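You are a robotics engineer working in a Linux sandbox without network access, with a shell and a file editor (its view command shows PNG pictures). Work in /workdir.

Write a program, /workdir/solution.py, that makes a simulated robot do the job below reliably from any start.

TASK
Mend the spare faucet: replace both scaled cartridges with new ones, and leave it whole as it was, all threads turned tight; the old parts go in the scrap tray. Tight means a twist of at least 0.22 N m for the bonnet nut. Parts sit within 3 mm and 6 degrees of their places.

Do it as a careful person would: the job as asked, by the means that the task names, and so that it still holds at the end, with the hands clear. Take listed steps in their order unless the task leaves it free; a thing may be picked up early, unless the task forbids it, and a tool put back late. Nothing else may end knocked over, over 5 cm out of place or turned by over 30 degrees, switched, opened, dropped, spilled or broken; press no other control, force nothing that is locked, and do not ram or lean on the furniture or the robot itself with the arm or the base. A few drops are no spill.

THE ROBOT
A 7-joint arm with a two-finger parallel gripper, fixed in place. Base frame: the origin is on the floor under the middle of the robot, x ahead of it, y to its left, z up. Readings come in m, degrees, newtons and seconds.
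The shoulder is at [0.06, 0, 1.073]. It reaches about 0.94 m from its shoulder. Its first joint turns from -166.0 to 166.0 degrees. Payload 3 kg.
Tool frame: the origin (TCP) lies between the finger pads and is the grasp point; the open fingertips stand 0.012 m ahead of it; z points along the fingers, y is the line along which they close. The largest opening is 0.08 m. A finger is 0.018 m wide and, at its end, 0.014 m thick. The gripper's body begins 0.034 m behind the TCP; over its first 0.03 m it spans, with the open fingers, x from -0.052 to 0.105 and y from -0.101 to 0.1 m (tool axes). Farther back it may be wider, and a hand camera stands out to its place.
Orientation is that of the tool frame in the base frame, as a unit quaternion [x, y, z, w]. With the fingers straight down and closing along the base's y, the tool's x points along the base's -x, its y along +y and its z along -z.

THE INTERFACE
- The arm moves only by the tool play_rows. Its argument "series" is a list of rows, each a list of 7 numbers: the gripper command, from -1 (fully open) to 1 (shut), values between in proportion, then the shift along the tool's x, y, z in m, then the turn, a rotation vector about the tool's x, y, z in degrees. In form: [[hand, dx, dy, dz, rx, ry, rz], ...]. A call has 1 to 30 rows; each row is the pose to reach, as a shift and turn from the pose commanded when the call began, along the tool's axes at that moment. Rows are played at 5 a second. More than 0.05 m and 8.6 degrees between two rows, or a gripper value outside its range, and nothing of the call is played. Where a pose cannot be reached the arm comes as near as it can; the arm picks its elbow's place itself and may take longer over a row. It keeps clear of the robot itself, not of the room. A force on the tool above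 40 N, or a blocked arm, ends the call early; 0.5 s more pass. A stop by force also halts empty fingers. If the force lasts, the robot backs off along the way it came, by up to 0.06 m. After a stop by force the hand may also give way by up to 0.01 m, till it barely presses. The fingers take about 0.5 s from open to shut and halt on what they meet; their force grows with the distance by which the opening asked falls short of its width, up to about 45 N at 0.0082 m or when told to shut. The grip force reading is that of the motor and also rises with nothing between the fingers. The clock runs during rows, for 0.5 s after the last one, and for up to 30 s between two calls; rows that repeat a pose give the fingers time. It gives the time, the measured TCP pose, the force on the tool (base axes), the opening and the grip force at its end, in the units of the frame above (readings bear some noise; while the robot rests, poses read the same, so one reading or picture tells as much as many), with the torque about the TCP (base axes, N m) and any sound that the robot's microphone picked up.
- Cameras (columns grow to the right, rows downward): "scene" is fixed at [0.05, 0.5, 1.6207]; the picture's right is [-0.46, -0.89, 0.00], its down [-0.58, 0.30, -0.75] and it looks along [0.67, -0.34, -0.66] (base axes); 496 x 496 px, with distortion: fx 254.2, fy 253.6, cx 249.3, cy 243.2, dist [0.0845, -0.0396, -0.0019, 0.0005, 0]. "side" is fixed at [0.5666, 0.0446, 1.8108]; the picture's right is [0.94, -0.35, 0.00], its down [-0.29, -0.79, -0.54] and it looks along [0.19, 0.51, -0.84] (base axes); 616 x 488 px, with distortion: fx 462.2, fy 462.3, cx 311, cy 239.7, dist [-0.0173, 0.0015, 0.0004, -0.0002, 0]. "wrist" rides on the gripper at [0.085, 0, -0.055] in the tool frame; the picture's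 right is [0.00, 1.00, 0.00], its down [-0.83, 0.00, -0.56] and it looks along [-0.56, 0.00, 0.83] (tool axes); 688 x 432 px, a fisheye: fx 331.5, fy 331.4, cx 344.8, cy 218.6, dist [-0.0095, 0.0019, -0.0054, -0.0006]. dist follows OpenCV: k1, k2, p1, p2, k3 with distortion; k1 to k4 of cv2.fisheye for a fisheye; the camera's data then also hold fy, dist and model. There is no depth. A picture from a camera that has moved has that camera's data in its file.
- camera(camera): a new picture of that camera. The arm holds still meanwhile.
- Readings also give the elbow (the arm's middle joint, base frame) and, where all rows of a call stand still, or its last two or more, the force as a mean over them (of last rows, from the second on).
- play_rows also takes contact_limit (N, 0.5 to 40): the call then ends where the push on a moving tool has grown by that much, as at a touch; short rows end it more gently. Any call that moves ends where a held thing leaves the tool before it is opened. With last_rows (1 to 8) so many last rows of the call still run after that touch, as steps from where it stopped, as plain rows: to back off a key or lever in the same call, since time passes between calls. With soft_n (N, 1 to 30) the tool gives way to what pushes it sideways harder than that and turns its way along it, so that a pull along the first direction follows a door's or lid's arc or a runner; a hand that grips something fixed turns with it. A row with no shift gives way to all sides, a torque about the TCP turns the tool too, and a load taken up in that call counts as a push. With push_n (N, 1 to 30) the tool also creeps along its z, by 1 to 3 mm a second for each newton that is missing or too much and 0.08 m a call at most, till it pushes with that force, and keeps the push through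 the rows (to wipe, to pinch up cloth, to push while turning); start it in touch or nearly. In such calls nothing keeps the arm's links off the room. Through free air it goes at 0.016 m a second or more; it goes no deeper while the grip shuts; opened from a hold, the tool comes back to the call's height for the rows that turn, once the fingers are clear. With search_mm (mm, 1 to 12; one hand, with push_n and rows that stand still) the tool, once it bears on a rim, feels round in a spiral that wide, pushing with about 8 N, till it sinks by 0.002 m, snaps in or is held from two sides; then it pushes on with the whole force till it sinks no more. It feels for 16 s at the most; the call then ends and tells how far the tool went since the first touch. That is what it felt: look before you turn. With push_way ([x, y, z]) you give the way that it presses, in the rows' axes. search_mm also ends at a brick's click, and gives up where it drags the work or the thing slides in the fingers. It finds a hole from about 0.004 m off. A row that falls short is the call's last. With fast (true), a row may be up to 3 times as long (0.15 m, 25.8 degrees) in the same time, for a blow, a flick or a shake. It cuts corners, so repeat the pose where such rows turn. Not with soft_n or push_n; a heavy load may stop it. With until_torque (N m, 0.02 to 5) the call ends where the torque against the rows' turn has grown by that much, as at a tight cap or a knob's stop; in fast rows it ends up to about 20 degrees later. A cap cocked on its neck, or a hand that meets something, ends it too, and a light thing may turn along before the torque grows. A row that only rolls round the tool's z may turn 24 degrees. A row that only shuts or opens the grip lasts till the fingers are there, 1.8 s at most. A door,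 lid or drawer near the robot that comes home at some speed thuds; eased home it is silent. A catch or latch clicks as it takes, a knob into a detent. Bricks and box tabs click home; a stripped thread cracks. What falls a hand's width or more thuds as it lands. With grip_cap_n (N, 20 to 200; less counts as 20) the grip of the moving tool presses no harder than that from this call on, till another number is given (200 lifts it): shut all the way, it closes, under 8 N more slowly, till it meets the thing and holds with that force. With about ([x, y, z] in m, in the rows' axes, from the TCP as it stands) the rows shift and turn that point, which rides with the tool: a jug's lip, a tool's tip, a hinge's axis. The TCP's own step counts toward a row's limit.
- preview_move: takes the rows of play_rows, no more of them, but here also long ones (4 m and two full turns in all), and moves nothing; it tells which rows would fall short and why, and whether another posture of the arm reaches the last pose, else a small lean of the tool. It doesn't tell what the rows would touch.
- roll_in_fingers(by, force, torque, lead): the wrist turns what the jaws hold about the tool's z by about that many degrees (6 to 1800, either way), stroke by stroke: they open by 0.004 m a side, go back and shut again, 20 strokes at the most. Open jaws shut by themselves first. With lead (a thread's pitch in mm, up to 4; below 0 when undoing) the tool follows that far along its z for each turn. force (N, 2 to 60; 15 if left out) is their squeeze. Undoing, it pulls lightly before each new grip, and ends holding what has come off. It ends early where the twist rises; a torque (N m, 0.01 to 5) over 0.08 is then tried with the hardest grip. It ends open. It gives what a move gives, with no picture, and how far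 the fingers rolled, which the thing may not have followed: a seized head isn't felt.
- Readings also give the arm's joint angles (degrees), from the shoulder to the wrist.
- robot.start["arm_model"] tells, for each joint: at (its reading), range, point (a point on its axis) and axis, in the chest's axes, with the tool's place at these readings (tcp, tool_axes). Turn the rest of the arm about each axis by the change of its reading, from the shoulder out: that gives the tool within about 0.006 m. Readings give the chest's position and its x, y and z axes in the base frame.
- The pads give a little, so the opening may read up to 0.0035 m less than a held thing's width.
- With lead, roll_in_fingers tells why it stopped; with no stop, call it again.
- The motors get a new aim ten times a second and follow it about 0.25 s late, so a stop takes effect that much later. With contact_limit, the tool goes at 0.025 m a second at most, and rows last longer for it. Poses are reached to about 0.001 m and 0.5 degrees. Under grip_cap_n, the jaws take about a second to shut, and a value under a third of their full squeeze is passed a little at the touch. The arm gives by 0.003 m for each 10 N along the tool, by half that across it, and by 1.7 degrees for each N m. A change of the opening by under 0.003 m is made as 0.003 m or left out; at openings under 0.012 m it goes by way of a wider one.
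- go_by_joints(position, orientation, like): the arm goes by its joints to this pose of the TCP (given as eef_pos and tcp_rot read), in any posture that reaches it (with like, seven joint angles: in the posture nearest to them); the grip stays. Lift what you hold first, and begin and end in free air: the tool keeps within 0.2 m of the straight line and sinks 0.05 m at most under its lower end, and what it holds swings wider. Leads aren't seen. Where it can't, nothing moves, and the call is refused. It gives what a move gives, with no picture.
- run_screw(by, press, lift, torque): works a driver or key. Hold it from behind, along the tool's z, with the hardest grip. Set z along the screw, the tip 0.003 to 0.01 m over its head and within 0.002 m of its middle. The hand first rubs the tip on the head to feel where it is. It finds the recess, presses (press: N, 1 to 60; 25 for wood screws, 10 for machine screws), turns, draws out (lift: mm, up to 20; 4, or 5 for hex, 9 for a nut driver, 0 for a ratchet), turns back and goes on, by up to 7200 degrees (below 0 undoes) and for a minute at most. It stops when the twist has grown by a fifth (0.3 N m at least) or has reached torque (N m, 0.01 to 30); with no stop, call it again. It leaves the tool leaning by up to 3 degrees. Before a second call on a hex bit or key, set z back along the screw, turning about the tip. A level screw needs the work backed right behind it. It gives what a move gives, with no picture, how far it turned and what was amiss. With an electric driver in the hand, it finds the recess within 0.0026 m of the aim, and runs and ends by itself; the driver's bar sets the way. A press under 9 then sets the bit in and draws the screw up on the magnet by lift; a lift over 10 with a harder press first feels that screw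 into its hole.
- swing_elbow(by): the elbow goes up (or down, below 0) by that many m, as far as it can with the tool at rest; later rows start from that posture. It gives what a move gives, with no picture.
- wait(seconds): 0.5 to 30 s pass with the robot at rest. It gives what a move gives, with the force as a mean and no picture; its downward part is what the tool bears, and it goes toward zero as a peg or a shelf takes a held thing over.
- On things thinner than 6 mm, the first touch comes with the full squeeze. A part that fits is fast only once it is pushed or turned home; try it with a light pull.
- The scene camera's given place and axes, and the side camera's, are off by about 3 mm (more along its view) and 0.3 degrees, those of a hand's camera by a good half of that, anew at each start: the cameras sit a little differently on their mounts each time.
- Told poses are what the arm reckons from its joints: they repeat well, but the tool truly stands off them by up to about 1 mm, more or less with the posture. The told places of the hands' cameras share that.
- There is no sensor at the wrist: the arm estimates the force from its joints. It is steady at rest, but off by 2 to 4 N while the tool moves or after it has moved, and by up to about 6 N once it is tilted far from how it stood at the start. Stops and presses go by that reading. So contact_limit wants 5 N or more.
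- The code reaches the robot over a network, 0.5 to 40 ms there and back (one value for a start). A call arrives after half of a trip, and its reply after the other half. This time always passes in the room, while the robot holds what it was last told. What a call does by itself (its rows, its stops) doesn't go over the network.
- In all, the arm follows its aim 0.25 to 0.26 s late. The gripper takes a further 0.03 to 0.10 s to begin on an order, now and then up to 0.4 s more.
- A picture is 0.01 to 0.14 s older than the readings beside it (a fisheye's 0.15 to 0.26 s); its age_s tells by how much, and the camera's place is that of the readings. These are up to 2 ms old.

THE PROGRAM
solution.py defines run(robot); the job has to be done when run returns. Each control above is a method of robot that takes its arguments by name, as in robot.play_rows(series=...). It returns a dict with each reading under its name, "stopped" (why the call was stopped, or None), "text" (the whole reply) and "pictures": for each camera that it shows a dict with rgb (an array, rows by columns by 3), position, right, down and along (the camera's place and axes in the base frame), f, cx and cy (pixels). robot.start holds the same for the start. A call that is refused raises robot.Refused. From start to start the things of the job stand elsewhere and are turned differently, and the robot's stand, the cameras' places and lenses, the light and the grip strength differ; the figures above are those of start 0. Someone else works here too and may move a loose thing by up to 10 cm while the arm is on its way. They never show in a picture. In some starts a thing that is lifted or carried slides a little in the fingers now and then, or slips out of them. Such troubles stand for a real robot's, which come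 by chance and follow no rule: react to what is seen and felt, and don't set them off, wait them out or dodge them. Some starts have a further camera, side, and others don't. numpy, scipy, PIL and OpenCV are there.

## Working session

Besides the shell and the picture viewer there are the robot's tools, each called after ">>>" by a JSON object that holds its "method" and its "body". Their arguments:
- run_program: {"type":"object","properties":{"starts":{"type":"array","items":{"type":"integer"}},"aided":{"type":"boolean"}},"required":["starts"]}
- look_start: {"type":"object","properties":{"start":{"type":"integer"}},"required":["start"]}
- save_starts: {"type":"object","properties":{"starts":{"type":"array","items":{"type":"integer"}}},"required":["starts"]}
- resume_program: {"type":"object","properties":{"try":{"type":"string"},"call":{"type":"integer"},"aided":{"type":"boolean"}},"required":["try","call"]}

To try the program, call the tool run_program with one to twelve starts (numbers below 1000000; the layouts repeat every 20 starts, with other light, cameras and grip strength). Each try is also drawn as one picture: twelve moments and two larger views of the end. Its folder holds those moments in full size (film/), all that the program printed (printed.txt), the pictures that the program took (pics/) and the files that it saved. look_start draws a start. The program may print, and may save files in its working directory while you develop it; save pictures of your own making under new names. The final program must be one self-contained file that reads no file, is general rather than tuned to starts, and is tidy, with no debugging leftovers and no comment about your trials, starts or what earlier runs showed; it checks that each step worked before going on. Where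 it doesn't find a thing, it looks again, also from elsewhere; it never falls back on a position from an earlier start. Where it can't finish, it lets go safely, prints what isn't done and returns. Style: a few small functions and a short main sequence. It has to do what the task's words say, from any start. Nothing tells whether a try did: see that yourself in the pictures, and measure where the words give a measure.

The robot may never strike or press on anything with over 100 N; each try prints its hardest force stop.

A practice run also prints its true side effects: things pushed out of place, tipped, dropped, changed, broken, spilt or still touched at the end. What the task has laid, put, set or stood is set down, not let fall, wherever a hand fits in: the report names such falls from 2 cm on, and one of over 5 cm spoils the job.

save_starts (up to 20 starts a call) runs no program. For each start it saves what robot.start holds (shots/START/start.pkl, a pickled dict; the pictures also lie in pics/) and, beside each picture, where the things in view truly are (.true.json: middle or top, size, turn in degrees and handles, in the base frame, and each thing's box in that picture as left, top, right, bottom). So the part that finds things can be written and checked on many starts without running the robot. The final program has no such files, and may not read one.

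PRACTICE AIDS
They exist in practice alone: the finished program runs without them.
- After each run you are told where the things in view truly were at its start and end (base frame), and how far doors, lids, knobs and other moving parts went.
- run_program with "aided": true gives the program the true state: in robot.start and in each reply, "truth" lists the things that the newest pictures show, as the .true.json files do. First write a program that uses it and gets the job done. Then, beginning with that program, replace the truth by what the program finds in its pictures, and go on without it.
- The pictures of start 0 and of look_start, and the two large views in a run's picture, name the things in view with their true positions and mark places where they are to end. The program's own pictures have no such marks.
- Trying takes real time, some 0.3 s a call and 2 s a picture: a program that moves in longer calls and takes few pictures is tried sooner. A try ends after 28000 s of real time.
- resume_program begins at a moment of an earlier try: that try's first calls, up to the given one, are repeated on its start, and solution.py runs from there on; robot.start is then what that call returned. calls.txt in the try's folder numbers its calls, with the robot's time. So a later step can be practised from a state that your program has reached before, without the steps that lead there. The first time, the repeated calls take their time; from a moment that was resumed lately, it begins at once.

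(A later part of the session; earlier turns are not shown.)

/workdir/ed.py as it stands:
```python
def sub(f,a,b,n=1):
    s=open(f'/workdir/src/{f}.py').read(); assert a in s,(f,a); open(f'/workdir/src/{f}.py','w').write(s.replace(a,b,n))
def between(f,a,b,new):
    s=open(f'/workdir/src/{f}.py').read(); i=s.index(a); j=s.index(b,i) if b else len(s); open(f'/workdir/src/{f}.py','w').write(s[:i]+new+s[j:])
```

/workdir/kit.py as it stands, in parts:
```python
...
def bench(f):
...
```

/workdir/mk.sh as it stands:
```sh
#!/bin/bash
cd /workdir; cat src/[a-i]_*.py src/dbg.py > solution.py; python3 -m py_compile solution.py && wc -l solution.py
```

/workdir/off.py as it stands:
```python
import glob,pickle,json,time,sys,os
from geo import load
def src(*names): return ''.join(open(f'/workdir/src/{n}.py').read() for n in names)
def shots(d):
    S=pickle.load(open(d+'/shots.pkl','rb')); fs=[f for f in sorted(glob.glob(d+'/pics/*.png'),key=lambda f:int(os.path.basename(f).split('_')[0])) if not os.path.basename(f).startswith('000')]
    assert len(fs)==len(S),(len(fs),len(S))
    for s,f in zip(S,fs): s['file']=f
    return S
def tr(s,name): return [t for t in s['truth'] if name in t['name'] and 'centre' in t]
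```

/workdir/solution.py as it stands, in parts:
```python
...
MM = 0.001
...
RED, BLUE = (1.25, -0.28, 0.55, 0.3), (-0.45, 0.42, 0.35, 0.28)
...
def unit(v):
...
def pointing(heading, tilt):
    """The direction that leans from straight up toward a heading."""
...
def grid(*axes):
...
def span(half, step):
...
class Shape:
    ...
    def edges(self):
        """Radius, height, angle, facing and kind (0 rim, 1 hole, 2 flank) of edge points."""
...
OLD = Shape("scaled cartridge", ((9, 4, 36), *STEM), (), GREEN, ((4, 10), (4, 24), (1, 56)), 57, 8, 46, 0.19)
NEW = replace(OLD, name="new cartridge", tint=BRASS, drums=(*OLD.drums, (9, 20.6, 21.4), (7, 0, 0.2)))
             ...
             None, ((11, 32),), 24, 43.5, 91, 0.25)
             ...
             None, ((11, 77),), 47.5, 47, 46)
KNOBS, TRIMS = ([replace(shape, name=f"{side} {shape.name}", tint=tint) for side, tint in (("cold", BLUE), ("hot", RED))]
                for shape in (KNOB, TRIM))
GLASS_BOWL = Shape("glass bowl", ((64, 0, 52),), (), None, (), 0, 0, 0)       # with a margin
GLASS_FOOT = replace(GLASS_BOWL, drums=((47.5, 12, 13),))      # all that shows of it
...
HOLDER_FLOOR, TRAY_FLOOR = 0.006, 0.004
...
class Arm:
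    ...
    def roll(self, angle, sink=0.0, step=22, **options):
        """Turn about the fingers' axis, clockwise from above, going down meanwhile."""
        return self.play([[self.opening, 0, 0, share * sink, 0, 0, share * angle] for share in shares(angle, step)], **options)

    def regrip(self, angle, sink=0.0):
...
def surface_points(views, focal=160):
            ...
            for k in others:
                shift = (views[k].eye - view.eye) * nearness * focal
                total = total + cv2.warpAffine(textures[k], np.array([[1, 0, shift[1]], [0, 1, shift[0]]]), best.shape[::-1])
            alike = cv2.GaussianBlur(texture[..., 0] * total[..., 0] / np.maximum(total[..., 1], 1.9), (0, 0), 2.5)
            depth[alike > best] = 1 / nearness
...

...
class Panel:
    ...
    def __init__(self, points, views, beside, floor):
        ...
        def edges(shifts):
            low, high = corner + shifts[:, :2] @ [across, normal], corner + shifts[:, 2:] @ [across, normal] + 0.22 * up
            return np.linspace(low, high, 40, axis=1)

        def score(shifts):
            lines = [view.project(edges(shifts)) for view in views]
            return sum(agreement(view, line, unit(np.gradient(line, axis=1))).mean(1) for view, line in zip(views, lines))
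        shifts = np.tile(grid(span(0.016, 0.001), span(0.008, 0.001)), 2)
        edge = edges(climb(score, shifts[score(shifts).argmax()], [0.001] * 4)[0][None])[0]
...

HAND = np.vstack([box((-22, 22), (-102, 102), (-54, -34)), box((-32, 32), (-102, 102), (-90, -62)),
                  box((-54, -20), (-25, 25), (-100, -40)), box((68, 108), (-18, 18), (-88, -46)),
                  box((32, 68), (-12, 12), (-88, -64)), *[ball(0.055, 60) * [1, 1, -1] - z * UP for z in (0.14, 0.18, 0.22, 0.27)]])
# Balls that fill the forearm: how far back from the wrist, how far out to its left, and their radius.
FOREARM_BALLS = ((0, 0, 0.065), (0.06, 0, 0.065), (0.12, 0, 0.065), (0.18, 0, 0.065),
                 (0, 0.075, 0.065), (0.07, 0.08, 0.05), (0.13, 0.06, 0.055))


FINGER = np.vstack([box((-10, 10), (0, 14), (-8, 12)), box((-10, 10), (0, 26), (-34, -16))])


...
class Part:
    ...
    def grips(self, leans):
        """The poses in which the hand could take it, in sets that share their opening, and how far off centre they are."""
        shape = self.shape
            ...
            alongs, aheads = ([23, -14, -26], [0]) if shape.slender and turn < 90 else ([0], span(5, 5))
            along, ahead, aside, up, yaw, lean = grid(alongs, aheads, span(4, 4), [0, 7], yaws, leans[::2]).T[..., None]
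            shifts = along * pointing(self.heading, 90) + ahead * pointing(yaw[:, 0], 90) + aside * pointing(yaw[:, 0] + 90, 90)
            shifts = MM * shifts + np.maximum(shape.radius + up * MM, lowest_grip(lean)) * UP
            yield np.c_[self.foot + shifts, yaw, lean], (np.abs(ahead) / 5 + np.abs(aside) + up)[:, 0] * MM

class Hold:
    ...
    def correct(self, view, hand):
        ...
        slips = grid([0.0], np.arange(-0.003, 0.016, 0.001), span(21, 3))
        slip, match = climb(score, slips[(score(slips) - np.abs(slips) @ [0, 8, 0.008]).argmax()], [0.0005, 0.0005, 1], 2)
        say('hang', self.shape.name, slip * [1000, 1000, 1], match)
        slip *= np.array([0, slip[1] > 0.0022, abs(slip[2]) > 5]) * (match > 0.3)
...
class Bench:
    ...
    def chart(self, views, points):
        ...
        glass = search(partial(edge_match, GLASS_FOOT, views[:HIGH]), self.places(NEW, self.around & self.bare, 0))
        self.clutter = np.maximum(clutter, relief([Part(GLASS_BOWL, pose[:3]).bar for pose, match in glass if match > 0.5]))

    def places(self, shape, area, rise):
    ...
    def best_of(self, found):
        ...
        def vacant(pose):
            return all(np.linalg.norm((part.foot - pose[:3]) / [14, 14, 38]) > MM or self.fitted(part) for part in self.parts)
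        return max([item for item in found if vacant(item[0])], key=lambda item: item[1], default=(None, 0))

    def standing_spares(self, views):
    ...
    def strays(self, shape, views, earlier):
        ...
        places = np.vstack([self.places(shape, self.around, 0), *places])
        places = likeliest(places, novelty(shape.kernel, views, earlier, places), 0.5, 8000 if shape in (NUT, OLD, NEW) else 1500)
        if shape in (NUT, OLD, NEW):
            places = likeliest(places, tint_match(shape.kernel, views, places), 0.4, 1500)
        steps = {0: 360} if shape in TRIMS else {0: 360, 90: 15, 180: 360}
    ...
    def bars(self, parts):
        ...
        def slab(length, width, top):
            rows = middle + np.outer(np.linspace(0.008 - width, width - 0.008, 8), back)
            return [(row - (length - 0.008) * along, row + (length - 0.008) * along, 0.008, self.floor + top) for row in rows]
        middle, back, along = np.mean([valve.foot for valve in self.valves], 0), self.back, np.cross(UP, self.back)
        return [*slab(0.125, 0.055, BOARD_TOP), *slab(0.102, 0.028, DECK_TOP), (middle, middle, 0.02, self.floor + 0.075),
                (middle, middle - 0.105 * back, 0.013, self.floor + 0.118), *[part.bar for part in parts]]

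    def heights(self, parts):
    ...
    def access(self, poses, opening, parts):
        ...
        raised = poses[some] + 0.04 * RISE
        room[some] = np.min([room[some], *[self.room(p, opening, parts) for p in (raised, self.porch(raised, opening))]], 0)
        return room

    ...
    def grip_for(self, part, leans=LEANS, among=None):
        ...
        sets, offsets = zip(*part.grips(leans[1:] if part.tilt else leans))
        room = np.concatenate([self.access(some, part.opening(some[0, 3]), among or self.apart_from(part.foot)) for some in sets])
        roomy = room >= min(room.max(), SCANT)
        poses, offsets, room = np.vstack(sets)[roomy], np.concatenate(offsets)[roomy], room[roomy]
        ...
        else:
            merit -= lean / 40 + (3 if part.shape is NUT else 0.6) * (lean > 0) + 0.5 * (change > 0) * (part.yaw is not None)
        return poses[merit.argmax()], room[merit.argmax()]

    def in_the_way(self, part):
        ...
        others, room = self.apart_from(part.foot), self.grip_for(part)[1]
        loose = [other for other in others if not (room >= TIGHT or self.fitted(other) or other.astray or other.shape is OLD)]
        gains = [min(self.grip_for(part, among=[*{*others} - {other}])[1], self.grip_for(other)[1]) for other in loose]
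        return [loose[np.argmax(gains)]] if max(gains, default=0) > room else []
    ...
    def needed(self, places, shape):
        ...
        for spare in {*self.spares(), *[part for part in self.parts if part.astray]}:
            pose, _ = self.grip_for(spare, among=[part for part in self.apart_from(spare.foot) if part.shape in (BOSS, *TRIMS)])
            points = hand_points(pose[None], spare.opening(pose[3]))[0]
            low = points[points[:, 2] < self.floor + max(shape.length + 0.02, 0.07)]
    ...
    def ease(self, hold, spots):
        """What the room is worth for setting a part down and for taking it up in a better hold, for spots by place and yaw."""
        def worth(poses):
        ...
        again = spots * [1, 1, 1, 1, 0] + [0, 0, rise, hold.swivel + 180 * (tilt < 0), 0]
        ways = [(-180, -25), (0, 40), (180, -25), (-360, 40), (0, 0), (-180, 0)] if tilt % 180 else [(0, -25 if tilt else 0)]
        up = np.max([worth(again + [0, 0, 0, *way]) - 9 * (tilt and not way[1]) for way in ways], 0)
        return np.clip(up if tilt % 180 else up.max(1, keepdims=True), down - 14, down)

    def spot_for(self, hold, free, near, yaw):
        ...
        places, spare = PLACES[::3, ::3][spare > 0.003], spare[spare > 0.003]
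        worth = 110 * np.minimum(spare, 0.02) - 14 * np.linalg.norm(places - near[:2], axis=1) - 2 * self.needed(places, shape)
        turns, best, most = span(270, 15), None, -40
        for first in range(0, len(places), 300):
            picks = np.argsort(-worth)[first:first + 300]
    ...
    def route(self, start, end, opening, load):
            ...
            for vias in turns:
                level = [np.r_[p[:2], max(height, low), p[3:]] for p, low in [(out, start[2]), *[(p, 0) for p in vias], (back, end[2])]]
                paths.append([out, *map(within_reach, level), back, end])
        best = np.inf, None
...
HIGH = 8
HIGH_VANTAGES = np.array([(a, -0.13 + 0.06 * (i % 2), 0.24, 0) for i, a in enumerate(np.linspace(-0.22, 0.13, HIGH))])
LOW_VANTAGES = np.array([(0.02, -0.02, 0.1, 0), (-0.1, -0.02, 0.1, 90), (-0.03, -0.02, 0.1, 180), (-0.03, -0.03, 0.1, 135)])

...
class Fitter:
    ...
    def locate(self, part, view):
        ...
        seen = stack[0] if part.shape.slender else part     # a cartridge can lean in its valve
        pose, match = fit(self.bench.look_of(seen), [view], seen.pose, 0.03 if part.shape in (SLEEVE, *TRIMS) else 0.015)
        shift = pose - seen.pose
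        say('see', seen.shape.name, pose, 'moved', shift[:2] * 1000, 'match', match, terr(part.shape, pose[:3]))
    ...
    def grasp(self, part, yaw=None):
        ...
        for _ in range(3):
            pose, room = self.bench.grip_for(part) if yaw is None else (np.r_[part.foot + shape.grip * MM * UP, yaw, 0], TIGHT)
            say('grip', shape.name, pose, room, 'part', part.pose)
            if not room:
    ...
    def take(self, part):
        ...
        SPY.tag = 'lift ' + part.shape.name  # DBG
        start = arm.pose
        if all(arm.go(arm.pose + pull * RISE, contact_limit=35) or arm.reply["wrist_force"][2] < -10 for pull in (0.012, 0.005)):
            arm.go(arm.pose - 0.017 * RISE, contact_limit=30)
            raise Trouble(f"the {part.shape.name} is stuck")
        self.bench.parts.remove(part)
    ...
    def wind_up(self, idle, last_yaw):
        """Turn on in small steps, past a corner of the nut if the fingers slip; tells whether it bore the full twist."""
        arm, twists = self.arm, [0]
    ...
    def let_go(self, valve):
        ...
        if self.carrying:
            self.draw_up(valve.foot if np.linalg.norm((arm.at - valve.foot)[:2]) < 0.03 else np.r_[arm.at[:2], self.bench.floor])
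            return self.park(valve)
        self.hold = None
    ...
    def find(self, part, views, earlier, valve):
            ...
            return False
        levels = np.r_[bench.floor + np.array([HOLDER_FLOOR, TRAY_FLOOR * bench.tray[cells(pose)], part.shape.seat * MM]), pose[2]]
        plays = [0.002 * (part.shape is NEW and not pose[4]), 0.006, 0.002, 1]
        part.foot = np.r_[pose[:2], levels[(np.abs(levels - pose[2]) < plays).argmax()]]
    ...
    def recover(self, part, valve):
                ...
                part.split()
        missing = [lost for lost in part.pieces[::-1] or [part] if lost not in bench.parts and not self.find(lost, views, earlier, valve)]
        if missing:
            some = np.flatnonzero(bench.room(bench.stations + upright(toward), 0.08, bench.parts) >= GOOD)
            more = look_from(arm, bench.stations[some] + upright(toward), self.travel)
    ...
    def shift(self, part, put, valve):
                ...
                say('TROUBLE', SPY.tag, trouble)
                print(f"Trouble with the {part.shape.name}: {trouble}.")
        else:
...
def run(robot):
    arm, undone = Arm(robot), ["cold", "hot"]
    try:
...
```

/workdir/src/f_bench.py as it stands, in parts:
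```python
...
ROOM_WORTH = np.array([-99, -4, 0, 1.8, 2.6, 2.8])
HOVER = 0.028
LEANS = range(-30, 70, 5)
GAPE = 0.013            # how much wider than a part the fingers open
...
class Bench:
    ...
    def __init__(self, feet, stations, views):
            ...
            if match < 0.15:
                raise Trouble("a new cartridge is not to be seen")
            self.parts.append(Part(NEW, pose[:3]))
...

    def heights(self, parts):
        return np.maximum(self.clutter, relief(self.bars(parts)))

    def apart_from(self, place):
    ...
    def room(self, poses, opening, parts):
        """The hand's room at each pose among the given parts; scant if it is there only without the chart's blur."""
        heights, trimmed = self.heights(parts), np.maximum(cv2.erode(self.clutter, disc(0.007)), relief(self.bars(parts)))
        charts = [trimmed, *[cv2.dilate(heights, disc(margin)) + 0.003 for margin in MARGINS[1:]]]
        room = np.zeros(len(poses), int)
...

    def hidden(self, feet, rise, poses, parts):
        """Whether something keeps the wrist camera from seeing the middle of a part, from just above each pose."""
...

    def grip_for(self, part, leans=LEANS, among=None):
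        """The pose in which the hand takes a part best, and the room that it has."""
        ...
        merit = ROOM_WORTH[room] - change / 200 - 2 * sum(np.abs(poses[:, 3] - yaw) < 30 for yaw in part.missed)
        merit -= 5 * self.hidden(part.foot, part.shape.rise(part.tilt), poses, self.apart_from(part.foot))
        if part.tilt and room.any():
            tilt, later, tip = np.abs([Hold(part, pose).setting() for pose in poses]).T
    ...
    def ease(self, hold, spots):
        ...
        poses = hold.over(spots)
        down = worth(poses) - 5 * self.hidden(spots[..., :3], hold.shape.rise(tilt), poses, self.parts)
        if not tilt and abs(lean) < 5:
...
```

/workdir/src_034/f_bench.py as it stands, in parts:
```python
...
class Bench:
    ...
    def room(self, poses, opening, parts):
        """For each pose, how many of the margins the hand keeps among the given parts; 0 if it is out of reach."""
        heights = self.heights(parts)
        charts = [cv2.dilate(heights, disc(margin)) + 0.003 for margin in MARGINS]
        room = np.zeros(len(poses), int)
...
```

```bash
cd /workdir && cat > e36.py <<'EOF'
from ed import *
between('f_bench','    def hidden(self, feet','    def grip_for(','''    def hidden(self, tops, poses, parts):
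        """Whether something keeps the wrist camera from seeing the top of a part, from just above each pose."""
        hands = poses[..., :3] * (1 - UP) + (tops + HOVER) * UP
        sight = np.linspace(hands + hand_axes(poses[..., 3], poses[..., 4]) @ CAMERA, tops - 0.005 * UP, 25)
        return (sight[..., 2] < self.heights(parts, BLUR)[cells(sight)]).any(0)

''')
sub('f_bench','self.hidden(part.foot, part.shape.rise(part.tilt), poses,','self.hidden(2 * part.middle - part.foot, poses,')
sub('f_bench','self.hidden(spots[..., :3], hold.shape.rise(tilt), poses,','self.hidden(spots[..., :3] + 2 * hold.shape.rise(tilt) * UP, poses,')
sub('f_bench','''    def heights(self, parts):
        return np.maximum(self.clutter, relief(self.bars(parts)))
''','''    def heights(self, parts, blur=0.0):
        return np.maximum(cv2.erode(self.clutter, disc(blur)), relief(self.bars(parts)))
''')
sub('f_bench','''        heights, trimmed = self.heights(parts), np.maximum(cv2.erode(self.clutter, disc(0.007)), relief(self.bars(parts)))
        charts = [trimmed, *[cv2.dilate''','''        heights = self.heights(parts)
        charts = [self.heights(parts, BLUR), *[cv2.dilate''')
sub('f_bench','''HOVER = 0.028
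''','''BLUR = 0.007            # by which the chart makes things wider
HOVER = 0.028
''')
EOF
PYTHONPATH=. python3 e36.py && python3 t62.py '057_*' > v/t62_after.txt; for d in runs/057_*; do echo $d; diff <(grep "grip\|spot" v/before_$(basename $d).txt | cut -c1-90) <(grep "grip\|spot" v/mock$(basename $d).txt | cut -c1-90) | grep '^[<>]' | head -12; done; cat v/t62_after.txt | cut -c1-200
cat > t70.py <<'EOF'
from kit import *
b=bench('runs/057_start535/keep.pkl'); b.parts=[p for p in b.parts if p.shape is BOSS]
for x,y,yaw,lean,m in [(.6683,.1753,159,0,.09),(.669,.1752,129,10,.557),(.6676,.1666,144,10,.58),(.6593,.1291,159,10,.63),(.6594,.1227,189,0,.14),(.6663,.1679,164,0,.09),(.6687,.1673,169,0,.09),(.6683,.168,124,0,.63)]:
    print(m,b.hidden(np.array([x,y,.8867]),np.array([[x,y,.8857,yaw,lean]]),b.parts))
EOF
python3 t70.py
```

```text
runs/057_start520
runs/057_start521
< grip bonnet nut [  0.668   0.273   0.886 157.755   0.   ] 3 part [  0.668   0.273   0.86  
> grip bonnet nut [  0.668   0.273   0.886 167.755   0.   ] 4 part [  0.668   0.273   0.86  
runs/057_start522
runs/057_start523
runs/057_start524
runs/057_start525
< grip bonnet nut [  0.623   0.34    0.886 145.693   0.   ] 3 part [  0.623   0.34    0.86  
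> grip bonnet nut [  0.623   0.34    0.886 180.693   0.   ] 4 part [  0.623   0.34    0.86  
< grip bonnet nut [  0.623   0.333   0.886 148.41    0.   ] 3 part [  0.623   0.333   0.86  
> grip bonnet nut [  0.623   0.333   0.886 158.41    0.   ] 4 part [  0.623   0.333   0.86  
runs/057_start527
runs/057_start528
runs/057_start532
runs/057_start533
runs/057_start535
< spot bonnet nut [  0.668   0.175   0.86  158.91    0.   ] room 3 tilt 0
> spot bonnet nut [  0.48    0.468   0.86  128.91    0.   ] room 4 tilt 0
< grip bonnet nut [  0.668   0.175   0.886 158.91    0.   ] 3 part [  0.668   0.175   0.86  
> grip bonnet nut [  0.48    0.468   0.886 128.91    0.   ] 4 part [  0.48    0.468   0.86  
runs/057_start539
057_start520 39s hot42 bon65 new80 new27 col42 bon58  []
057_start521 27s hot252 bon87 col35 bon245  []
057_start522 28s hot83 bon76 col53 bon255  []
057_start523 28s hot248 bon90 col30 bon240  []
057_start524 30s hot86 bon228 col228 bon40  []
057_start525 26s hot255 bon248 col37 bon248  []
057_start527 31s hot237 bon222 col35 bon222  []
057_start528 27s hot40 bon242 col40 bon242  []
057_start532 23s hot46 bon239 col46 bon239  []
057_start533 27s hot50 bon42 new35 new80 col65 bon50 set new cart 17 yaw -89>151 h150 []
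057_start535 25s hot55 bon220 col47 bon55  []
057_start539 27s hot225 bon37 col233 bon225  []
0.09 [ True]
0.557 [False]
0.58 [False]
0.63 [False]
0.14 [False]
0.09 [ True]
0.09 [ True]
0.63 [False]
```

```bash
cd /workdir && cat > t70.py <<'EOF'
from kit import *
def depth(b,top,pose,blur,drop):
    hand=pose[:3]*(1-UP)+(top+HOVER)*UP
    s=np.linspace(hand+hand_axes(pose[3],pose[4])@CAMERA,top-drop*UP,25)
    return round(1000*float((b.heights(b.parts,blur)[cells(s)]-s[:,2]).max()))
C=[('535',.6683,.1753,159,0,.09),('535',.669,.1752,129,10,.557),('535',.6676,.1666,144,10,.58),('535',.6593,.1291,159,10,.63),('535',.6594,.1227,189,0,.14),('535',.6663,.1679,164,0,.09),('535',.6687,.1673,169,0,.09),('535',.6683,.168,124,0,.63),('521',.668,.273,168,0,1),('522',.577,.423,168,0,1),('525',.623,.34,181,0,1),('525',.623,.333,158,0,1)]
for s,x,y,yaw,lean,m in C:
    b=bench(f'runs/057_start{s}/keep.pkl'); b.parts=[p for p in b.parts if p.shape is BOSS]
    print(s,m,[[depth(b,np.array([x,y,.8867]),np.array([x,y,.8857,yaw,lean]),bl,dr) for dr in (0.005,0.01)] for bl in (0,0.0025,0.005,0.007)])
EOF
python3 t70.py
```

```text
535 0.09 [[29, 32], [25, 28], [21, 24], [13, 15]]
535 0.557 [[-22, -17], [-22, -17], [-22, -17], [-22, -17]]
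535 0.58 [[-20, -17], [-22, -17], [-22, -17], [-22, -17]]
535 0.63 [[1, 3], [-7, -5], [-11, -10], [-21, -17]]
535 0.14 [[-2, 2], [-5, -2], [-9, -6], [-9, -6]]
535 0.09 [[29, 32], [29, 32], [20, 23], [13, 15]]
535 0.09 [[32, 36], [29, 32], [29, 32], [16, 19]]
535 0.63 [[-2, -1], [-6, -5], [-6, -5], [-22, -17]]
521 1 [[-3, 0], [-3, 0], [-7, -4], [-10, -8]]
522 1 [[5, 8], [1, 4], [1, 4], [-3, 1]]
525 1 [[1, 4], [-3, 1], [-6, -3], [-10, -7]]
525 1 [[1, 4], [-3, 1], [-6, -3], [-10, -7]]
```

```bash
cd /workdir && ls runs/057_start522; cat runs/057_start522/printed.txt | head; for s in 520 521 522 523 524 525 527 528 532 533 535 539; do echo "$s $(grep -h ' top \| turned \| wind ' runs/057_start$s/log.txt | sed -E 's/.*\] (top|turned|wind)/\1/; s/new cartridge//; s/(hot|cold) knob and sleeve/T/; s/turned ([0-9]+)\..*/\1/; s/wind [-0-9.]+ //' | tr '\n' ' ' | cut -c1-260)"; done; python3 lg.py 057_start522 'hot' | head -50 | cut -c1-150
```

```text
calls.txt
film
film.png
keep.pkl
log.txt
pics
printed.txt
shots.pkl
solution.py
Both cartridges are replaced.
cpu 66
520 top  0.0002 [0.33, 0.24, 0.0, 0.3, 0.14, 0.21] [0.3, 0.19, 0.28, 0.22, 0.19, 0.09, -0.08, 0.12, 0.12, 0.28, 0.43, 0.55] tight 1162 top T 0.0 top  0.0014 top  0.001 [0.42, 0.47] tight 1110 top T 0.0003 
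521 top  -0.0001 [0.07, 0.03, 0.0, -0.06, 0.13, -0.04, -0.03, -0.03, -0.02, -0.04, -0.03, -0.08, 0.01, -0.09, -0.2, -0.05, -0.09] [0.565] tight 1092 top T -0.0001 top  0.0 [0.26, 0.35, 0.32, 0.21, 0.09, 0.06, 0.13, -0.08, 0.09, 0.39, 0.49] tight 1109 top T 0.0 
522 top  -0.0001 [-0.205, -0.135, -0.135, -0.125, -0.215, -0.185, -0.075, -0.105, -0.135, -0.015, 0.005, 0.105, -0.015, -0.045, -0.015, 0.235, -0.045] [-0.06, 0.0, -0.08, -0.16, -0.01, -0.02, 0.12, -0.03, 0.05, 0.02, -0.05, 0.02, -0.07, -0.02, 0.03, 0.01] [-0.085,
523 top  -0.0003 [0.26, 0.35, 0.38, 0.63] tight 1088 top T -0.0005 top  -0.0001 [0.15, 0.09, 0.13, 0.0, 0.29, 0.4, 0.32, 0.52] tight 1104 top T 0.0 
524 top  0.0005 [0.4, 0.53] tight 1171 top T 0.0001 top  0.0003 [0.04, 0.08, -0.03, 0.1, 0.17, 0.0, 0.19, -0.03, 0.15, 0.19, 0.14, 0.12, 0.04, 0.08, -0.01, -0.09, 0.24] [0.39, 0.36, 0.48] tight 1120 top T 0.0 
525 top  0.0 [0.36, 0.43, 0.31, 0.47, 0.5] tight 1096 top T 0.0001 top  0.0 [0.45, 0.37] tight 1101 top T -0.0001 
527 top  -0.0002 [0.27, 0.29, 0.46, 0.52] tight 1157 top T -0.0001 top  -0.0002 [0.45, 0.52] tight 1120 top T -0.0002 
528 top  -0.0002 [0.4, 0.56] tight 1099 top T -0.0001 top  0.0 [-0.055, -0.075, 0.105, 0.265, 0.175, 0.165, 0.275, 0.285, 0.455, 0.585] tight 1110 top T -0.0001 
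532 top  0.0001 [-0.06, 0.08, 0.18, 0.29, 0.17, 0.33, 0.45, 0.3, 0.62] tight 1170 top T -0.0003 top  -0.0002 [0.35, 0.41, 0.5] tight 1167 top T -0.0002 
533 top  -0.0001 [0.07, 0.15, 0.37, 0.25, 0.14, 0.09, 0.22, -0.04, -0.01, 0.2, 0.24, 0.35, 0.45, 0.46] tight 1113 top hot knob -0.0001 top  -0.0002 [0.39, 0.44] tight 1111 top T 0.0 
535 top  0.0002 [0.105, 0.095, 0.065, 0.135, 0.195, 0.105, 0.105, 0.155, -0.025, 0.005, 0.155, 0.035, -0.055, -0.015, -0.095, -0.105, -0.055] [0.235, 0.275, 0.315, 0.435, 0.515] tight 1101 top T -0.0001 top  0.0 [0.21, -0.05, -0.1, 0.01, 0.13, 0.06, 0.02, 0.08, 0.
539 top  -0.0002 [0.55, 0.71] tight 1088 top T -0.0001 top  -0.0001 [0.08, 0.13, 0.12, 0.12, 0.08, 0.09, 0.0, 0.02, 0.08, 0.11, 0.12, 0.17, 0.16, 0.15, 0.1, 0.04, 0.19] [0.515, 0.545] tight 1091 top T 0.0 
#32 [38] grip hot trim [0.4943,0.5695,0.9536,52.6,0.0] 5 part [0.4943,0.5695,0.9061,0.0,0.0]
33 [59.1] grasp hot trim n=1  p=[0.4804,0.4206,1.0102] yaw=129.4 lean=-0.2 F=[0.1,1.3,-1.3] Mz=-0.23 w=0.0603 gf=0.1
34 [62.1] grasp hot trim n=12  p=[0.4946,0.5698,1.0094] yaw=52.5 lean=0.4 F=[-0.4,0.3,-0.6] Mz=0.04 w=0.0603 gf=0.1
#35 [62] see hot trim [0.4942,0.5697,0.9061,0.0,0.0] moved [-0.125,0.25] match 0.7527
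36 [63.4] grasp hot trim n=2 L12 p=[0.4946,0.5696,1.002] yaw=52.5 lean=-0.0 F=[0.3,0.4,0.2] Mz=0.05 w=0.0603 gf=0.1
37 [64.4] grasp hot trim n=2 L12 p=[0.4937,0.5694,1.0013] yaw=53.0 lean=-0.1 F=[-0.1,1.5,1.3] Mz=-0.11 w=0.0603 gf=0.1
38 [68.9] grasp hot trim n=20 L8 p=[0.4947,0.57,0.9534] yaw=52.5 lean=-0.2 F=[0.8,0.3,0.3] Mz=-0.06 w=0.0603 gf=0.2
39 [70.3] grasp hot trim n=1  p=[0.4947,0.57,0.9535] yaw=52.5 lean=-0.1 F=[0.7,0.4,0.4] Mz=-0.04 w=0.0469 gf=39.1
40 [71.5] lift hot trim n=2 L35 p=[0.4944,0.5698,0.9652] yaw=52.5 lean=-0.1 F=[1.2,-0.1,-1.6] Mz=-0.14 w=0.0469 gf=39.3 heard: pop
41 [73.2] lift hot trim n=6  p=[0.4945,0.5702,1.0369] yaw=52.5 lean=-0.1 F=[0.6,0.0,-1.1] Mz=-0.12 w=0.0469 gf=39.0
#42 [73] spot hot trim [0.405,0.715,0.8601,52.4,-0.0507] room 5 t0
43 [81.5] set hot trim n=22  p=[0.4051,0.7158,0.9395] yaw=52.5 lean=-0.4 F=[0.3,-1.3,-1.3] Mz=0.0 w=0.0469 gf=39.1
44 [82.7] set hot trim n=3  p=[0.4056,0.7152,0.9402] yaw=52.5 lean=-0.2 F=[-0.9,-0.7,-1.3] Mz=0.07 w=0.0469 gf=38.7
46 [83.9] set hot trim n=2 L12 p=[0.4057,0.7153,0.928] yaw=52.5 lean=-0.2 F=[-0.7,1.8,-1.0] Mz=-0.03 w=0.0469 gf=39.1
47 [87.0] set hot trim n=22 L5 p=[0.4049,0.7154,0.9076] yaw=52.5 lean=0.4 F=[0.3,1.0,0.5] Mz=0.05 w=0.0471 gf=39.2 stop 13: TOUCH
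48 [87.9] set hot trim n=1  p=[0.4048,0.7155,0.9076] yaw=52.5 lean=0.4 F=[0.6,1.4,-0.1] Mz=0.02 w=0.06 gf=0.0
49 [89.4] set hot trim n=5  p=[0.4056,0.7146,0.9654] yaw=52.5 lean=0.4 F=[0.7,0.3,-0.9] Mz=0.09 w=0.06 gf=0.0
#50 [89] see hot trim [0.3987,0.7192,0.8601,52.4,0.0] moved [-6.3,4.25] match 0.6298
#254 [443] grip hot trim [0.3987,0.7192,0.9076,52.4,0.0] 5 part [0.3987,0.7192,0.8601,52.4,0.0]
255 [443.9] grasp hot trim n=1  p=[0.4948,0.5704,1.0027] yaw=61.1 lean=0.2 F=[-0.1,0.4,0.1] Mz=0.04 w=0.0605 gf=0.0
256 [447.9] grasp hot trim n=14  p=[0.3983,0.7194,0.9649] yaw=52.6 lean=-0.1 F=[1.4,0.3,0.2] Mz=-0.04 w=0.0605 gf=0.1
#257 [448] see hot trim [0.3983,0.7187,0.8601,52.4,0.0] moved [-0.4375,-0.5] match 0.645
258 [449.2] grasp hot trim n=2 L12 p=[0.3983,0.7187,0.9572] yaw=52.6 lean=-0.1 F=[2.4,0.4,0.6] Mz=0.0 w=0.0605 gf=0.0
259 [453.9] grasp hot trim n=21 L8 p=[0.3984,0.7184,0.9075] yaw=52.1 lean=-0.1 F=[-0.4,0.8,0.9] Mz=0.14 w=0.0605 gf=0.1
260 [455.3] grasp hot trim n=1  p=[0.3984,0.7184,0.9076] yaw=52.1 lean=0.1 F=[-0.7,0.7,1.1] Mz=0.14 w=0.0471 gf=39.2
261 [456.5] lift hot trim n=2 L35 p=[0.3982,0.719,0.92] yaw=52.1 lean=-0.3 F=[0.1,0.6,-2.5] Mz=0.02 w=0.0471 gf=39.1
262 [457.6] lift hot trim n=3  p=[0.3984,0.7191,0.9389] yaw=52.1 lean=-0.3 F=[1.0,0.0,-1.1] Mz=0.1 w=0.0471 gf=38.4
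264 [463.2] offer hot trim n=22  p=[0.4949,0.5703,1.0496] yaw=52.6 lean=0.0 F=[-0.7,0.1,-2.1] Mz=-0.06 w=0.0471 gf=38.8
265 [463.9] offer hot trim n=1  p=[0.4937,0.5695,1.0499] yaw=52.6 lean=0.4 F=[0.9,1.4,-0.4] Mz=0.11 w=0.0471 gf=39.1
267 [465.2] offer hot trim n=2 L12 p=[0.4946,0.5694,1.0381] yaw=53.1 lean=0.1 F=[0.6,1.2,-1.2] Mz=-0.07 w=0.0471 gf=39.6
268 [470.2] offer hot trim n=22 L8 p=[0.4947,0.5699,0.9813] yaw=52.6 lean=-0.4 F=[0.3,0.5,-1.8] Mz=-0.15 w=0.0471 gf=38.9
269 [473.2] offer hot trim n=13 L8 p=[0.4951,0.5697,0.9533] yaw=52.6 lean=0.5 F=[1.6,-0.7,0.6] Mz=0.01 w=0.0471 gf=39.0 stop 13: TOUCH
#276 [484] top hot trim 0.0
```

```bash
cd /workdir && grep -h ' turned \| wind ' runs/057_start522/log.txt runs/057_start535/log.txt | cut -c1-220; cat final.py; ./mk.sh
```

```text
   #216 [401] wind 0.115 [-0.205, -0.135, -0.135, -0.125, -0.215, -0.185, -0.075, -0.105, -0.135, -0.015, 0.005, 0.105, -0.015, -0.045, -0.015, 0.235, -0.045]
   #234 [421] wind 0.11 [-0.06, 0.0, -0.08, -0.16, -0.01, -0.02, 0.12, -0.03, 0.05, 0.02, -0.05, 0.02, -0.07, -0.02, 0.03, 0.01]
   #251 [439] wind 0.095 [-0.085, 0.135, 0.025, 0.135, 0.035, 0.115, 0.125, -0.005, -0.075, 0.115, 0.255, 0.395, 0.405, 0.395, 0.605] tight
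   #252 [440] turned 1107.8305 [-0.39, -0.13, 0.13]
   #463 [828] wind -0.02 [0.06, 0.0, -0.05, 0.15, 0.04, 0.06, 0.04, 0.09, 0.09, 0.06, 0.15, 0.02, -0.11, -0.13, 0.03, 0.01, -0.05]
   #469 [843] wind -0.02 [0.52, 0.59] tight
   #470 [844] turned 1097.2296 [-0.26, 0.23, 0.0]
   #216 [386] wind -0.005 [0.105, 0.095, 0.065, 0.135, 0.195, 0.105, 0.105, 0.155, -0.025, 0.005, 0.155, 0.035, -0.055, -0.015, -0.095, -0.105, -0.055]
   #225 [400] wind -0.005 [0.235, 0.275, 0.315, 0.435, 0.515] tight
   #226 [401] turned 1101.653 [-0.21, 0.35, -0.13]
   #658 [1189] wind 0.04 [0.21, -0.05, -0.1, 0.01, 0.13, 0.06, 0.02, 0.08, 0.02, -0.03, 0.05, -0.02, 0.01, 0.06, 0.04, -0.13, -0.16]
   #662 [1195] wind 0.05 [0.44, 0.4] tight
   #663 [1196] turned 1090.2052 [-0.04, -0.16, 0.04]
# builds the tidy, self-contained solution.py from src
import glob,re,ast
out=[]
for f in sorted(glob.glob('src/[a-i]_*.py')):
    for l in open(f).read().split('\n')[:-1]:
        if '# DBG' in l or re.match(r'\s*say\(',l): continue
        out.append(l)
s='\n'.join(out)+'\n'
assert not re.search(r'\b(say|SPY|terr|true|KEEP|DBG)\b',s), re.findall(r'.*\b(?:say|SPY|terr|true|KEEP|DBG)\b.*',s)
ast.parse(s); open('solution.py','w').write(s); print(len(out),'lines; longest',max(map(len,out)))
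1669 solution.py
```

```bash
cd /workdir && grep -H "Trouble\|Looking\|Not mended" runs/03[89]_*/printed.txt runs/048_*/printed.txt runs/053_*/printed.txt | sed 's/runs\///; s/\/printed.txt//; s/Trouble with the//' | cut -c1-130 | uniq -c | head -50; python3 final.py; python3 -m pyflakes solution.py 2>&1 | head; awk 'length>120' solution.py | wc -l; sed -n '/def stack/,/def bars/p' solution.py
```

```text
      1 038_start400: scaled cartridge: the scrap tray is not to be seen.
      1 038_start402: scaled cartridge: the scrap tray is not to be seen.
      1 038_start418: bonnet nut: the bonnet nut does not go on.
      1 038_start418: bonnet nut: the hand was held up on its way.
      1 038_start418: bonnet nut: the part slipped out of the fingers.
      1 038_start418: cold knob and sleeve: the cold knob and sleeve is not where it was.
      2 038_start418: sleeve: the sleeve is not where it was.
      4 038_start418: sleeve: the hand has no room at the sleeve.
      1 038_start418:Not mended: the cold side, because the sleeve could not be dealt with.
      1 039_start423: hot knob and sleeve: the hot knob and sleeve is stuck.
      1 039_start430: bonnet nut: the part slipped out of the fingers.
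      1 039_start430: new cartridge: the hand was held up on its way.
      1 039_start438: bonnet nut: the bonnet nut is not where it was.
      1 048_start506: hot knob and sleeve: the part has shifted in the fingers.
      1 048_start506: hot knob: the hot knob does not go on.
      1 048_start506: hot knob: the hot knob is not where it was.
      1 048_start506: hot knob: the hot knob does not go on.
      2 048_start508: hot knob and sleeve: the hot knob and sleeve does not go on.
      6 048_start508: hot knob: the hot knob is not where it was.
      1 048_start508:Not mended: the cold and the hot side, because the hot knob could not be dealt with.
      1 053_start508: cold knob and sleeve: the part slipped out of the fingers.
      1 053_start508: sleeve: the sleeve is not where it should be.
      3 053_start508: sleeve: the fingers missed the sleeve.
      1 053_start508: sleeve: the sleeve is not where it should be.
      1 053_start508: sleeve: the fingers missed the sleeve.
      1 053_start508:Not mended: the cold side, because the sleeve could not be dealt with.
      1 053_start512: new cartridge: the new cartridge has slid in the fingers.
      1 053_start512: bonnet nut: the fingers did not get down to the bonnet nut.
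      1 053_start519: new cartridge: the new cartridge is not home.
1596 lines; longest 138
python3.13: No module named pyflakes
30
    def stack(self, place):
        """The parts at one place, from the bottom up."""
        return [part for part in self.parts if np.linalg.norm((part.foot - place)[:2]) < 0.006]

    def fitted(self, part):
        return not part.tilt and any(other in self.valves for other in self.stack(part.foot))

    def spares(self):
        """The new cartridges that are not fitted yet."""
        return [part for part in self.parts if part.shape is NEW and not self.fitted(part)]

    @property
    def back(self):
        """The level direction away from the spout's end."""
        return np.cross(unit(self.valves[1].foot - self.valves[0].foot), UP)

    def bars(self, parts):
```

```bash
cd /workdir && for s in 520 521 522 523 524 525 527 528 532 533 535 539; do echo "$s $(grep -h ' spare ' runs/057_start$s/log.txt | sed -E 's/.*spare \[([^,]*,[^,]*,[^,]*),.*\] /\1 m/' | tr '\n' '|')"; done; grep -h " see " runs/0[345][0-9]_*/log.txt | python3 -c "
import sys,re
for l in sys.stdin:
    m=re.search(r'see (.*?) \[.*moved \[(.*?), (.*?)\] match (\S+)',l)
    if m and 'new' in m[1] and (float(m[2])**2+float(m[3])**2>25 or float(m[4])<0.2): print(l.strip()[:150])
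" | head; awk 'length>120 {print FILENAME": "FNR": "length}' src/[a-i]_*.py | tr '\n' ' '
```

```text
520 0.6482, 0.6315, 0.8655 m0.3329|0.7007, 0.6502, 0.8655 m0.3261|
521 0.4605, 0.5335, 0.8598 m0.4019|0.5867, 0.5968, 0.8598 m0.3429|
522 0.351, 0.664, 0.8601 m0.4488|0.58, 0.7255, 0.8601 m0.404|
523 0.4087, 0.6638, 0.8593 m0.4604|0.6245, 0.6, 0.8593 m0.4342|
524 0.5917, 0.5008, 0.8602 m0.5073|0.5973, 0.5825, 0.8602 m0.4582|
525 0.4545, 0.5588, 0.8602 m0.4384|0.4452, 0.6225, 0.8602 m0.3783|
527 0.705, 0.1793, 0.8604 m0.515|0.502, 0.4687, 0.8604 m0.4499|
528 0.4687, 0.6942, 0.8599 m0.4703|0.421, 0.7353, 0.8599 m0.4388|
532 0.57, 0.3797, 0.8599 m0.4754|0.498, 0.6907, 0.8659 m0.3308|
533 0.572, 0.6492, 0.8614 m0.497|0.6312, 0.6957, 0.8674 m0.2761|
535 0.5165, 0.543, 0.8597 m0.4212|0.4648, 0.5817, 0.8597 m0.3625|
539 0.5907, 0.61, 0.86 m0.4066|0.5358, 0.6432, 0.86 m0.3764|
src/a_head.py: 126: 121 src/c_arm.py: 136: 127 src/d_stereo.py: 32: 125 src/e_chart.py: 73: 122 src/f_bench.py: 31: 132 src/f_bench.py: 103: 123 src/f_bench.py: 113: 128 src/f_bench.py: 165: 122 src/f_bench.py: 207: 124 src/f_bench.py: 219: 126 src/f_bench.py: 234: 130 src/f_bench.py: 285: 126 src/f_bench.py: 287: 122 src/f_bench.py: 319: 124 src/f_bench.py: 331: 130 src/f_bench.py: 342: 125 src/f_bench.py: 351: 126 src/f_bench.py: 390: 128 src/f_bench.py: 397: 127 src/f_bench.py: 407: 125 src/f_bench.py: 417: 127 src/f_bench.py: 457: 136 src/g_survey.py: 8: 124 src/g_survey.py: 72: 231 src/h_fitter.py: 26: 121 src/h_fitter.py: 40: 127 src/h_fitter.py: 68: 168 src/h_fitter.py: 117: 129 src/h_fitter.py: 255: 121 src/h_fitter.py: 296: 129 src/h_fitter.py: 315: 131 src/h_fitter.py: 339: 138 Traceback (most recent call last):
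  File "<string>", line 5, in <module>
    if m and 'new' in m[1] and (float(m[2])**2+float(m[3])**2>25 or float(m[4])<0.2): print(l.strip()[:150])
                                               ~~~~~^^^^^^
ValueError: could not convert string to float: '-1.1875, 1.5'
```

```bash
cd /workdir && cat > e37.py <<'EOF'
from ed import *
sub('a_head','''KNOBS, TRIMS = ([replace(shape, name=f"{side} {shape.name}", tint=tint) for side, tint in (("cold", BLUE), ("hot", RED))]
                for shape in (KNOB, TRIM))
''','''SIDES = {"cold": BLUE, "hot": RED}
KNOBS, TRIMS = ([replace(shape, name=f"{side} {shape.name}", tint=tint) for side, tint in SIDES.items()]
                for shape in (KNOB, TRIM))
''')
sub('i_main','Arm(robot), ["cold", "hot"]','Arm(robot), list(SIDES)')
sub('c_arm','''        return self.play([[self.opening, 0, 0, share * sink, 0, 0, share * angle] for share in shares(angle, step)], **options)
''','''        rows = [[self.opening, 0, 0, share * sink, 0, 0, share * angle] for share in shares(angle, step)]
        return self.play(rows, **options)
''')
sub('d_stereo','''                shift = (views[k].eye - view.eye) * nearness * focal
                total = total + cv2.warpAffine(textures[k], np.array([[1, 0, shift[1]], [0, 1, shift[0]]]), best.shape[::-1])
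''','''                du, dv, _ = (views[k].eye - view.eye) * nearness * focal
                total = total + cv2.warpAffine(textures[k], np.array([[1, 0, dv], [0, 1, du]]), best.shape[::-1])
''')
sub('e_chart','''            low, high = corner + shifts[:, :2] @ [across, normal], corner + shifts[:, 2:] @ [across, normal] + 0.22 * up
            return np.linspace(low, high, 40, axis=1)
''','''            low, high = shifts[:, :2] @ [across, normal], shifts[:, 2:] @ [across, normal] + 0.22 * up
            return corner + np.linspace(low, high, 40, axis=1)
''')
sub('e_chart','''            lines = [view.project(edges(shifts)) for view in views]
            return sum(agreement(view, line, unit(np.gradient(line, axis=1))).mean(1) for view, line in zip(views, lines))
''','''            lines = [(view, view.project(edges(shifts))) for view in views]
            return sum(agreement(view, line, unit(np.gradient(line, axis=1))).mean(1) for view, line in lines)
''')
sub('f_bench','''(-88, -64)), *[ball(0.055, 60)''','''(-88, -64)),
                  *[ball(0.055, 60)''')
sub('f_bench','''(0.13, 0.06, 0.055))


FINGER = np.vstack([box((-10, 10), (0, 14), (-8, 12)), box((-10, 10), (0, 26), (-34, -16))])
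''','''(0.13, 0.06, 0.055))
''')
sub('f_bench','''HAND = np.vstack''','''FINGER = np.vstack([box((-10, 10), (0, 14), (-8, 12)), box((-10, 10), (0, 26), (-34, -16))])
HAND = np.vstack''')
sub('f_bench','"""The poses in which the hand could take it, in sets that share their opening, and how far off centre they are."""','"""The poses in which the hand could take it, in sets of one opening, and how far off centre they are."""')
sub('f_bench','''            along, ahead, aside, up, yaw, lean = grid(alongs, aheads, span(4, 4), [0, 7], yaws, leans[::2]).T[..., None]
            shifts = along * pointing(self.heading, 90) + ahead * pointing(yaw[:, 0], 90) + aside * pointing(yaw[:, 0] + 90, 90)
''','''            along, ahead, aside, up, yaw, lean = grid(alongs, aheads, span(4, 4), [0, 7], yaws, leans[::2]).T[..., None]
            forward = pointing(yaw[:, 0], 90)
            shifts = along * pointing(self.heading, 90) + ahead * forward + aside * np.cross(UP, forward)
''')
sub('f_bench','''        slip, match = climb(score, slips[(score(slips) - np.abs(slips) @ [0, 8, 0.008]).argmax()], [0.0005, 0.0005, 1], 2)
''','''        likely = slips[(score(slips) - np.abs(slips) @ [0, 8, 0.008]).argmax()]
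        slip, match = climb(score, likely, [0.0005, 0.0005, 1], 2)
''')
sub('f_bench','''        self.clutter = np.maximum(clutter, relief([Part(GLASS_BOWL, pose[:3]).bar for pose, match in glass if match > 0.5]))
''','''        bowls = [Part(GLASS_BOWL, pose[:3]).bar for pose, match in glass if match > 0.5]
        self.clutter = np.maximum(clutter, relief(bowls))
''')
sub('f_bench','''            return all(np.linalg.norm((part.foot - pose[:3]) / [14, 14, 38]) > MM or self.fitted(part) for part in self.parts)
''','''            return all(np.linalg.norm((part.foot - pose[:3]) / [14, 14, 38]) > MM or self.fitted(part)
                       for part in self.parts)
''')
sub('f_bench','''        places = likeliest(places, novelty(shape.kernel, views, earlier, places), 0.5, 8000 if shape in (NUT, OLD, NEW) else 1500)
        if shape in (NUT, OLD, NEW):
''','''        tinted = shape in (NUT, OLD, NEW)
        places = likeliest(places, novelty(shape.kernel, views, earlier, places), 0.5, 8000 if tinted else 1500)
        if tinted:
''')
sub('f_bench','''            return [(row - (length - 0.008) * along, row + (length - 0.008) * along, 0.008, self.floor + top) for row in rows]
        middle, back, along = np.mean([valve.foot for valve in self.valves], 0), self.back, np.cross(UP, self.back)
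        return [*slab(0.125, 0.055, BOARD_TOP), *slab(0.102, 0.028, DECK_TOP), (middle, middle, 0.02, self.floor + 0.075),
                (middle, middle - 0.105 * back, 0.013, self.floor + 0.118), *[part.bar for part in parts]]
''','''            half = (length - 0.008) * np.cross(UP, back)
            return [(row - half, row + half, 0.008, self.floor + top) for row in rows]
        middle, back = np.mean([valve.foot for valve in self.valves], 0), self.back
        spout = (middle, middle, 0.02, self.floor + 0.075), (middle, middle - 0.105 * back, 0.013, self.floor + 0.118)
        return [*slab(0.125, 0.055, BOARD_TOP), *slab(0.102, 0.028, DECK_TOP), *spout, *[part.bar for part in parts]]
''')
sub('f_bench','''        room[some] = np.min([room[some], *[self.room(p, opening, parts) for p in (raised, self.porch(raised, opening))]], 0)
''','''        for way_out in (raised, self.porch(raised, opening)):
            room[some] = np.minimum(room[some], self.room(way_out, opening, parts))
''')
sub('f_bench','''        room = np.concatenate([self.access(some, part.opening(some[0, 3]), among or self.apart_from(part.foot)) for some in sets])
''','''        others = self.apart_from(part.foot)
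        room = np.concatenate([self.access(some, part.opening(some[0, 3]), among or others) for some in sets])
''')
sub('f_bench','poses, self.apart_from(part.foot))\n        if part.tilt and','poses, others)\n        if part.tilt and')
sub('f_bench','''        loose = [other for other in others if not (room >= TIGHT or self.fitted(other) or other.astray or other.shape is OLD)]
''','''        if room >= TIGHT:
            return []
        loose = [other for other in others if not (self.fitted(other) or other.astray or other.shape is OLD)]
''')
sub('f_bench','''            merit -= lean / 40 + (3 if part.shape is NUT else 0.6) * (lean > 0) + 0.5 * (change > 0) * (part.yaw is not None)
''','''            merit -= lean / 40 + (3 if part.shape is NUT else 0.6) * (lean > 0)
            merit -= 0.5 * (change > 0) * (part.yaw is not None)
''')
sub('f_bench','''            pose, _ = self.grip_for(spare, among=[part for part in self.apart_from(spare.foot) if part.shape in (BOSS, *TRIMS)])
''','''            bulky = [part for part in self.apart_from(spare.foot) if part.shape in (BOSS, *TRIMS)]
            pose, _ = self.grip_for(spare, among=bulky)
''')
sub('f_bench','"""What the room is worth for setting a part down and for taking it up in a better hold, for spots by place and yaw."""','"""What spots, by place and yaw, are worth for setting a part down and for taking it up in a better hold."""')
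sub('f_bench','''        ways = [(-180, -25), (0, 40), (180, -25), (-360, 40), (0, 0), (-180, 0)] if tilt % 180 else [(0, -25 if tilt else 0)]
''','''        ways = [(-180, -25), (0, 40), (180, -25), (-360, 40), (0, 0), (-180, 0)]
        ways = ways if tilt % 180 else [(0, -25 if tilt else 0)]
''')
sub('f_bench','''        worth = 110 * np.minimum(spare, 0.02) - 14 * np.linalg.norm(places - near[:2], axis=1) - 2 * self.needed(places, shape)
''','''        worth = 110 * np.minimum(spare, 0.02) - 14 * np.linalg.norm(places - near[:2], axis=1)
        worth -= 2 * self.needed(places, shape)
''')
sub('f_bench','''                level = [np.r_[p[:2], max(height, low), p[3:]] for p, low in [(out, start[2]), *[(p, 0) for p in vias], (back, end[2])]]
''','''                corners = [(out, start[2]), *[(p, 0) for p in vias], (back, end[2])]
                level = [np.r_[p[:2], max(height, low), p[3:]] for p, low in corners]
''')
sub('g_survey','''0.24, 0) for i, a in enumerate''','''0.24, 0)
                          for i, a in enumerate''')
sub('h_fitter','''        pose, match = fit(self.bench.look_of(seen), [view], seen.pose, 0.03 if part.shape in (SLEEVE, *TRIMS) else 0.015)
''','''        reach = 0.03 if part.shape in (SLEEVE, *TRIMS) else 0.015
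        pose, match = fit(self.bench.look_of(seen), [view], seen.pose, reach)
''')
sub('h_fitter','''            pose, room = self.bench.grip_for(part) if yaw is None else (np.r_[part.foot + shape.grip * MM * UP, yaw, 0], TIGHT)
''','''            grip = part.foot + shape.grip * MM * UP
            pose, room = self.bench.grip_for(part) if yaw is None else (np.r_[grip, yaw, 0], TIGHT)
''')
sub('h_fitter','''        start = arm.pose
        if all(arm.go(arm.pose + pull * RISE, contact_limit=35) or arm.reply["wrist_force"][2] < -10 for pull in (0.012, 0.005)):
''','''        if all(arm.go(arm.pose + pull * RISE, contact_limit=35) or arm.reply["wrist_force"][2] < -10
               for pull in (0.012, 0.005)):
''')
sub('h_fitter','"""Turn on in small steps, past a corner of the nut if the fingers slip; tells whether it bore the full twist."""','"""Turn on in small steps, past a corner if the fingers slip; tells whether the nut bore the full twist."""')
sub('h_fitter','''            self.draw_up(valve.foot if np.linalg.norm((arm.at - valve.foot)[:2]) < 0.03 else np.r_[arm.at[:2], self.bench.floor])
''','''            at_valve = np.linalg.norm((arm.at - valve.foot)[:2]) < 0.03
            self.draw_up(valve.foot if at_valve else np.r_[arm.at[:2], self.bench.floor])
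''')
sub('h_fitter','''        levels = np.r_[bench.floor + np.array([HOLDER_FLOOR, TRAY_FLOOR * bench.tray[cells(pose)], part.shape.seat * MM]), pose[2]]
''','''        rests = np.array([HOLDER_FLOOR, TRAY_FLOOR * bench.tray[cells(pose)], part.shape.seat * MM])
        levels = np.r_[bench.floor + rests, pose[2]]
''')
sub('h_fitter','''        missing = [lost for lost in part.pieces[::-1] or [part] if lost not in bench.parts and not self.find(lost, views, earlier, valve)]
''','''        missing = [lost for lost in part.pieces[::-1] or [part]
                   if lost not in bench.parts and not self.find(lost, views, earlier, valve)]
''')
EOF
for d in runs/057_*; do cp v/mock$(basename $d).txt v/before_$(basename $d).txt; done
PYTHONPATH=. python3 e37.py && python3 final.py && python3 t62.py '057_*' > v/t62_after.txt; for d in runs/057_*; do diff v/before_$(basename $d).txt v/mock$(basename $d).txt | head -4; done
cat > unused.py <<'EOF'
import ast,re,collections
s=open('solution.py').read(); t=ast.parse(s)
loads=collections.Counter([n.id for n in ast.walk(t) if isinstance(n,ast.Name) and isinstance(n.ctx,ast.Load)]+[n.attr for n in ast.walk(t) if isinstance(n,ast.Attribute) and isinstance(n.ctx,ast.Load)])
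for n in ast.walk(t):
    if isinstance(n,(ast.FunctionDef,ast.ClassDef)) and not loads[n.name] and not n.name.startswith('__'): print('def',n.name)
    if isinstance(n,ast.Attribute) and isinstance(n.ctx,ast.Store) and not loads[n.attr]: print('attr',n.attr)
    if isinstance(n,ast.FunctionDef):
        L={m.id for m in ast.walk(n) if isinstance(m,ast.Name) and isinstance(m.ctx,ast.Load)}
        S={m.id for m in ast.walk(n) if isinstance(m,ast.Name) and isinstance(m.ctx,ast.Store)}|{a.arg for a in n.args.args}
        if S-L-{'_','self'}: print('local',n.name,S-L-{'_'})
        if n.end_lineno-n.lineno>26: print('long',n.name,n.end_lineno-n.lineno)
for n in t.body:
    if isinstance(n,ast.Assign):
        for m in ast.walk(n.targets[0]):
            if isinstance(m,ast.Name) and not loads[m.id]: print('global',m.id)
EOF
python3 unused.py; cut -c1-60 v/t62_after.txt | head -3
```

```text
1618 lines; longest 124
def run
long route 29
long recover 27
global NO_ROOM
global AMPLE
057_start520 39s hot42 bon65 new80 new27 col42 bon58  []
057_start521 29s hot252 bon87 col35 bon245  []
057_start522 29s hot83 bon76 col53 bon255  []
```

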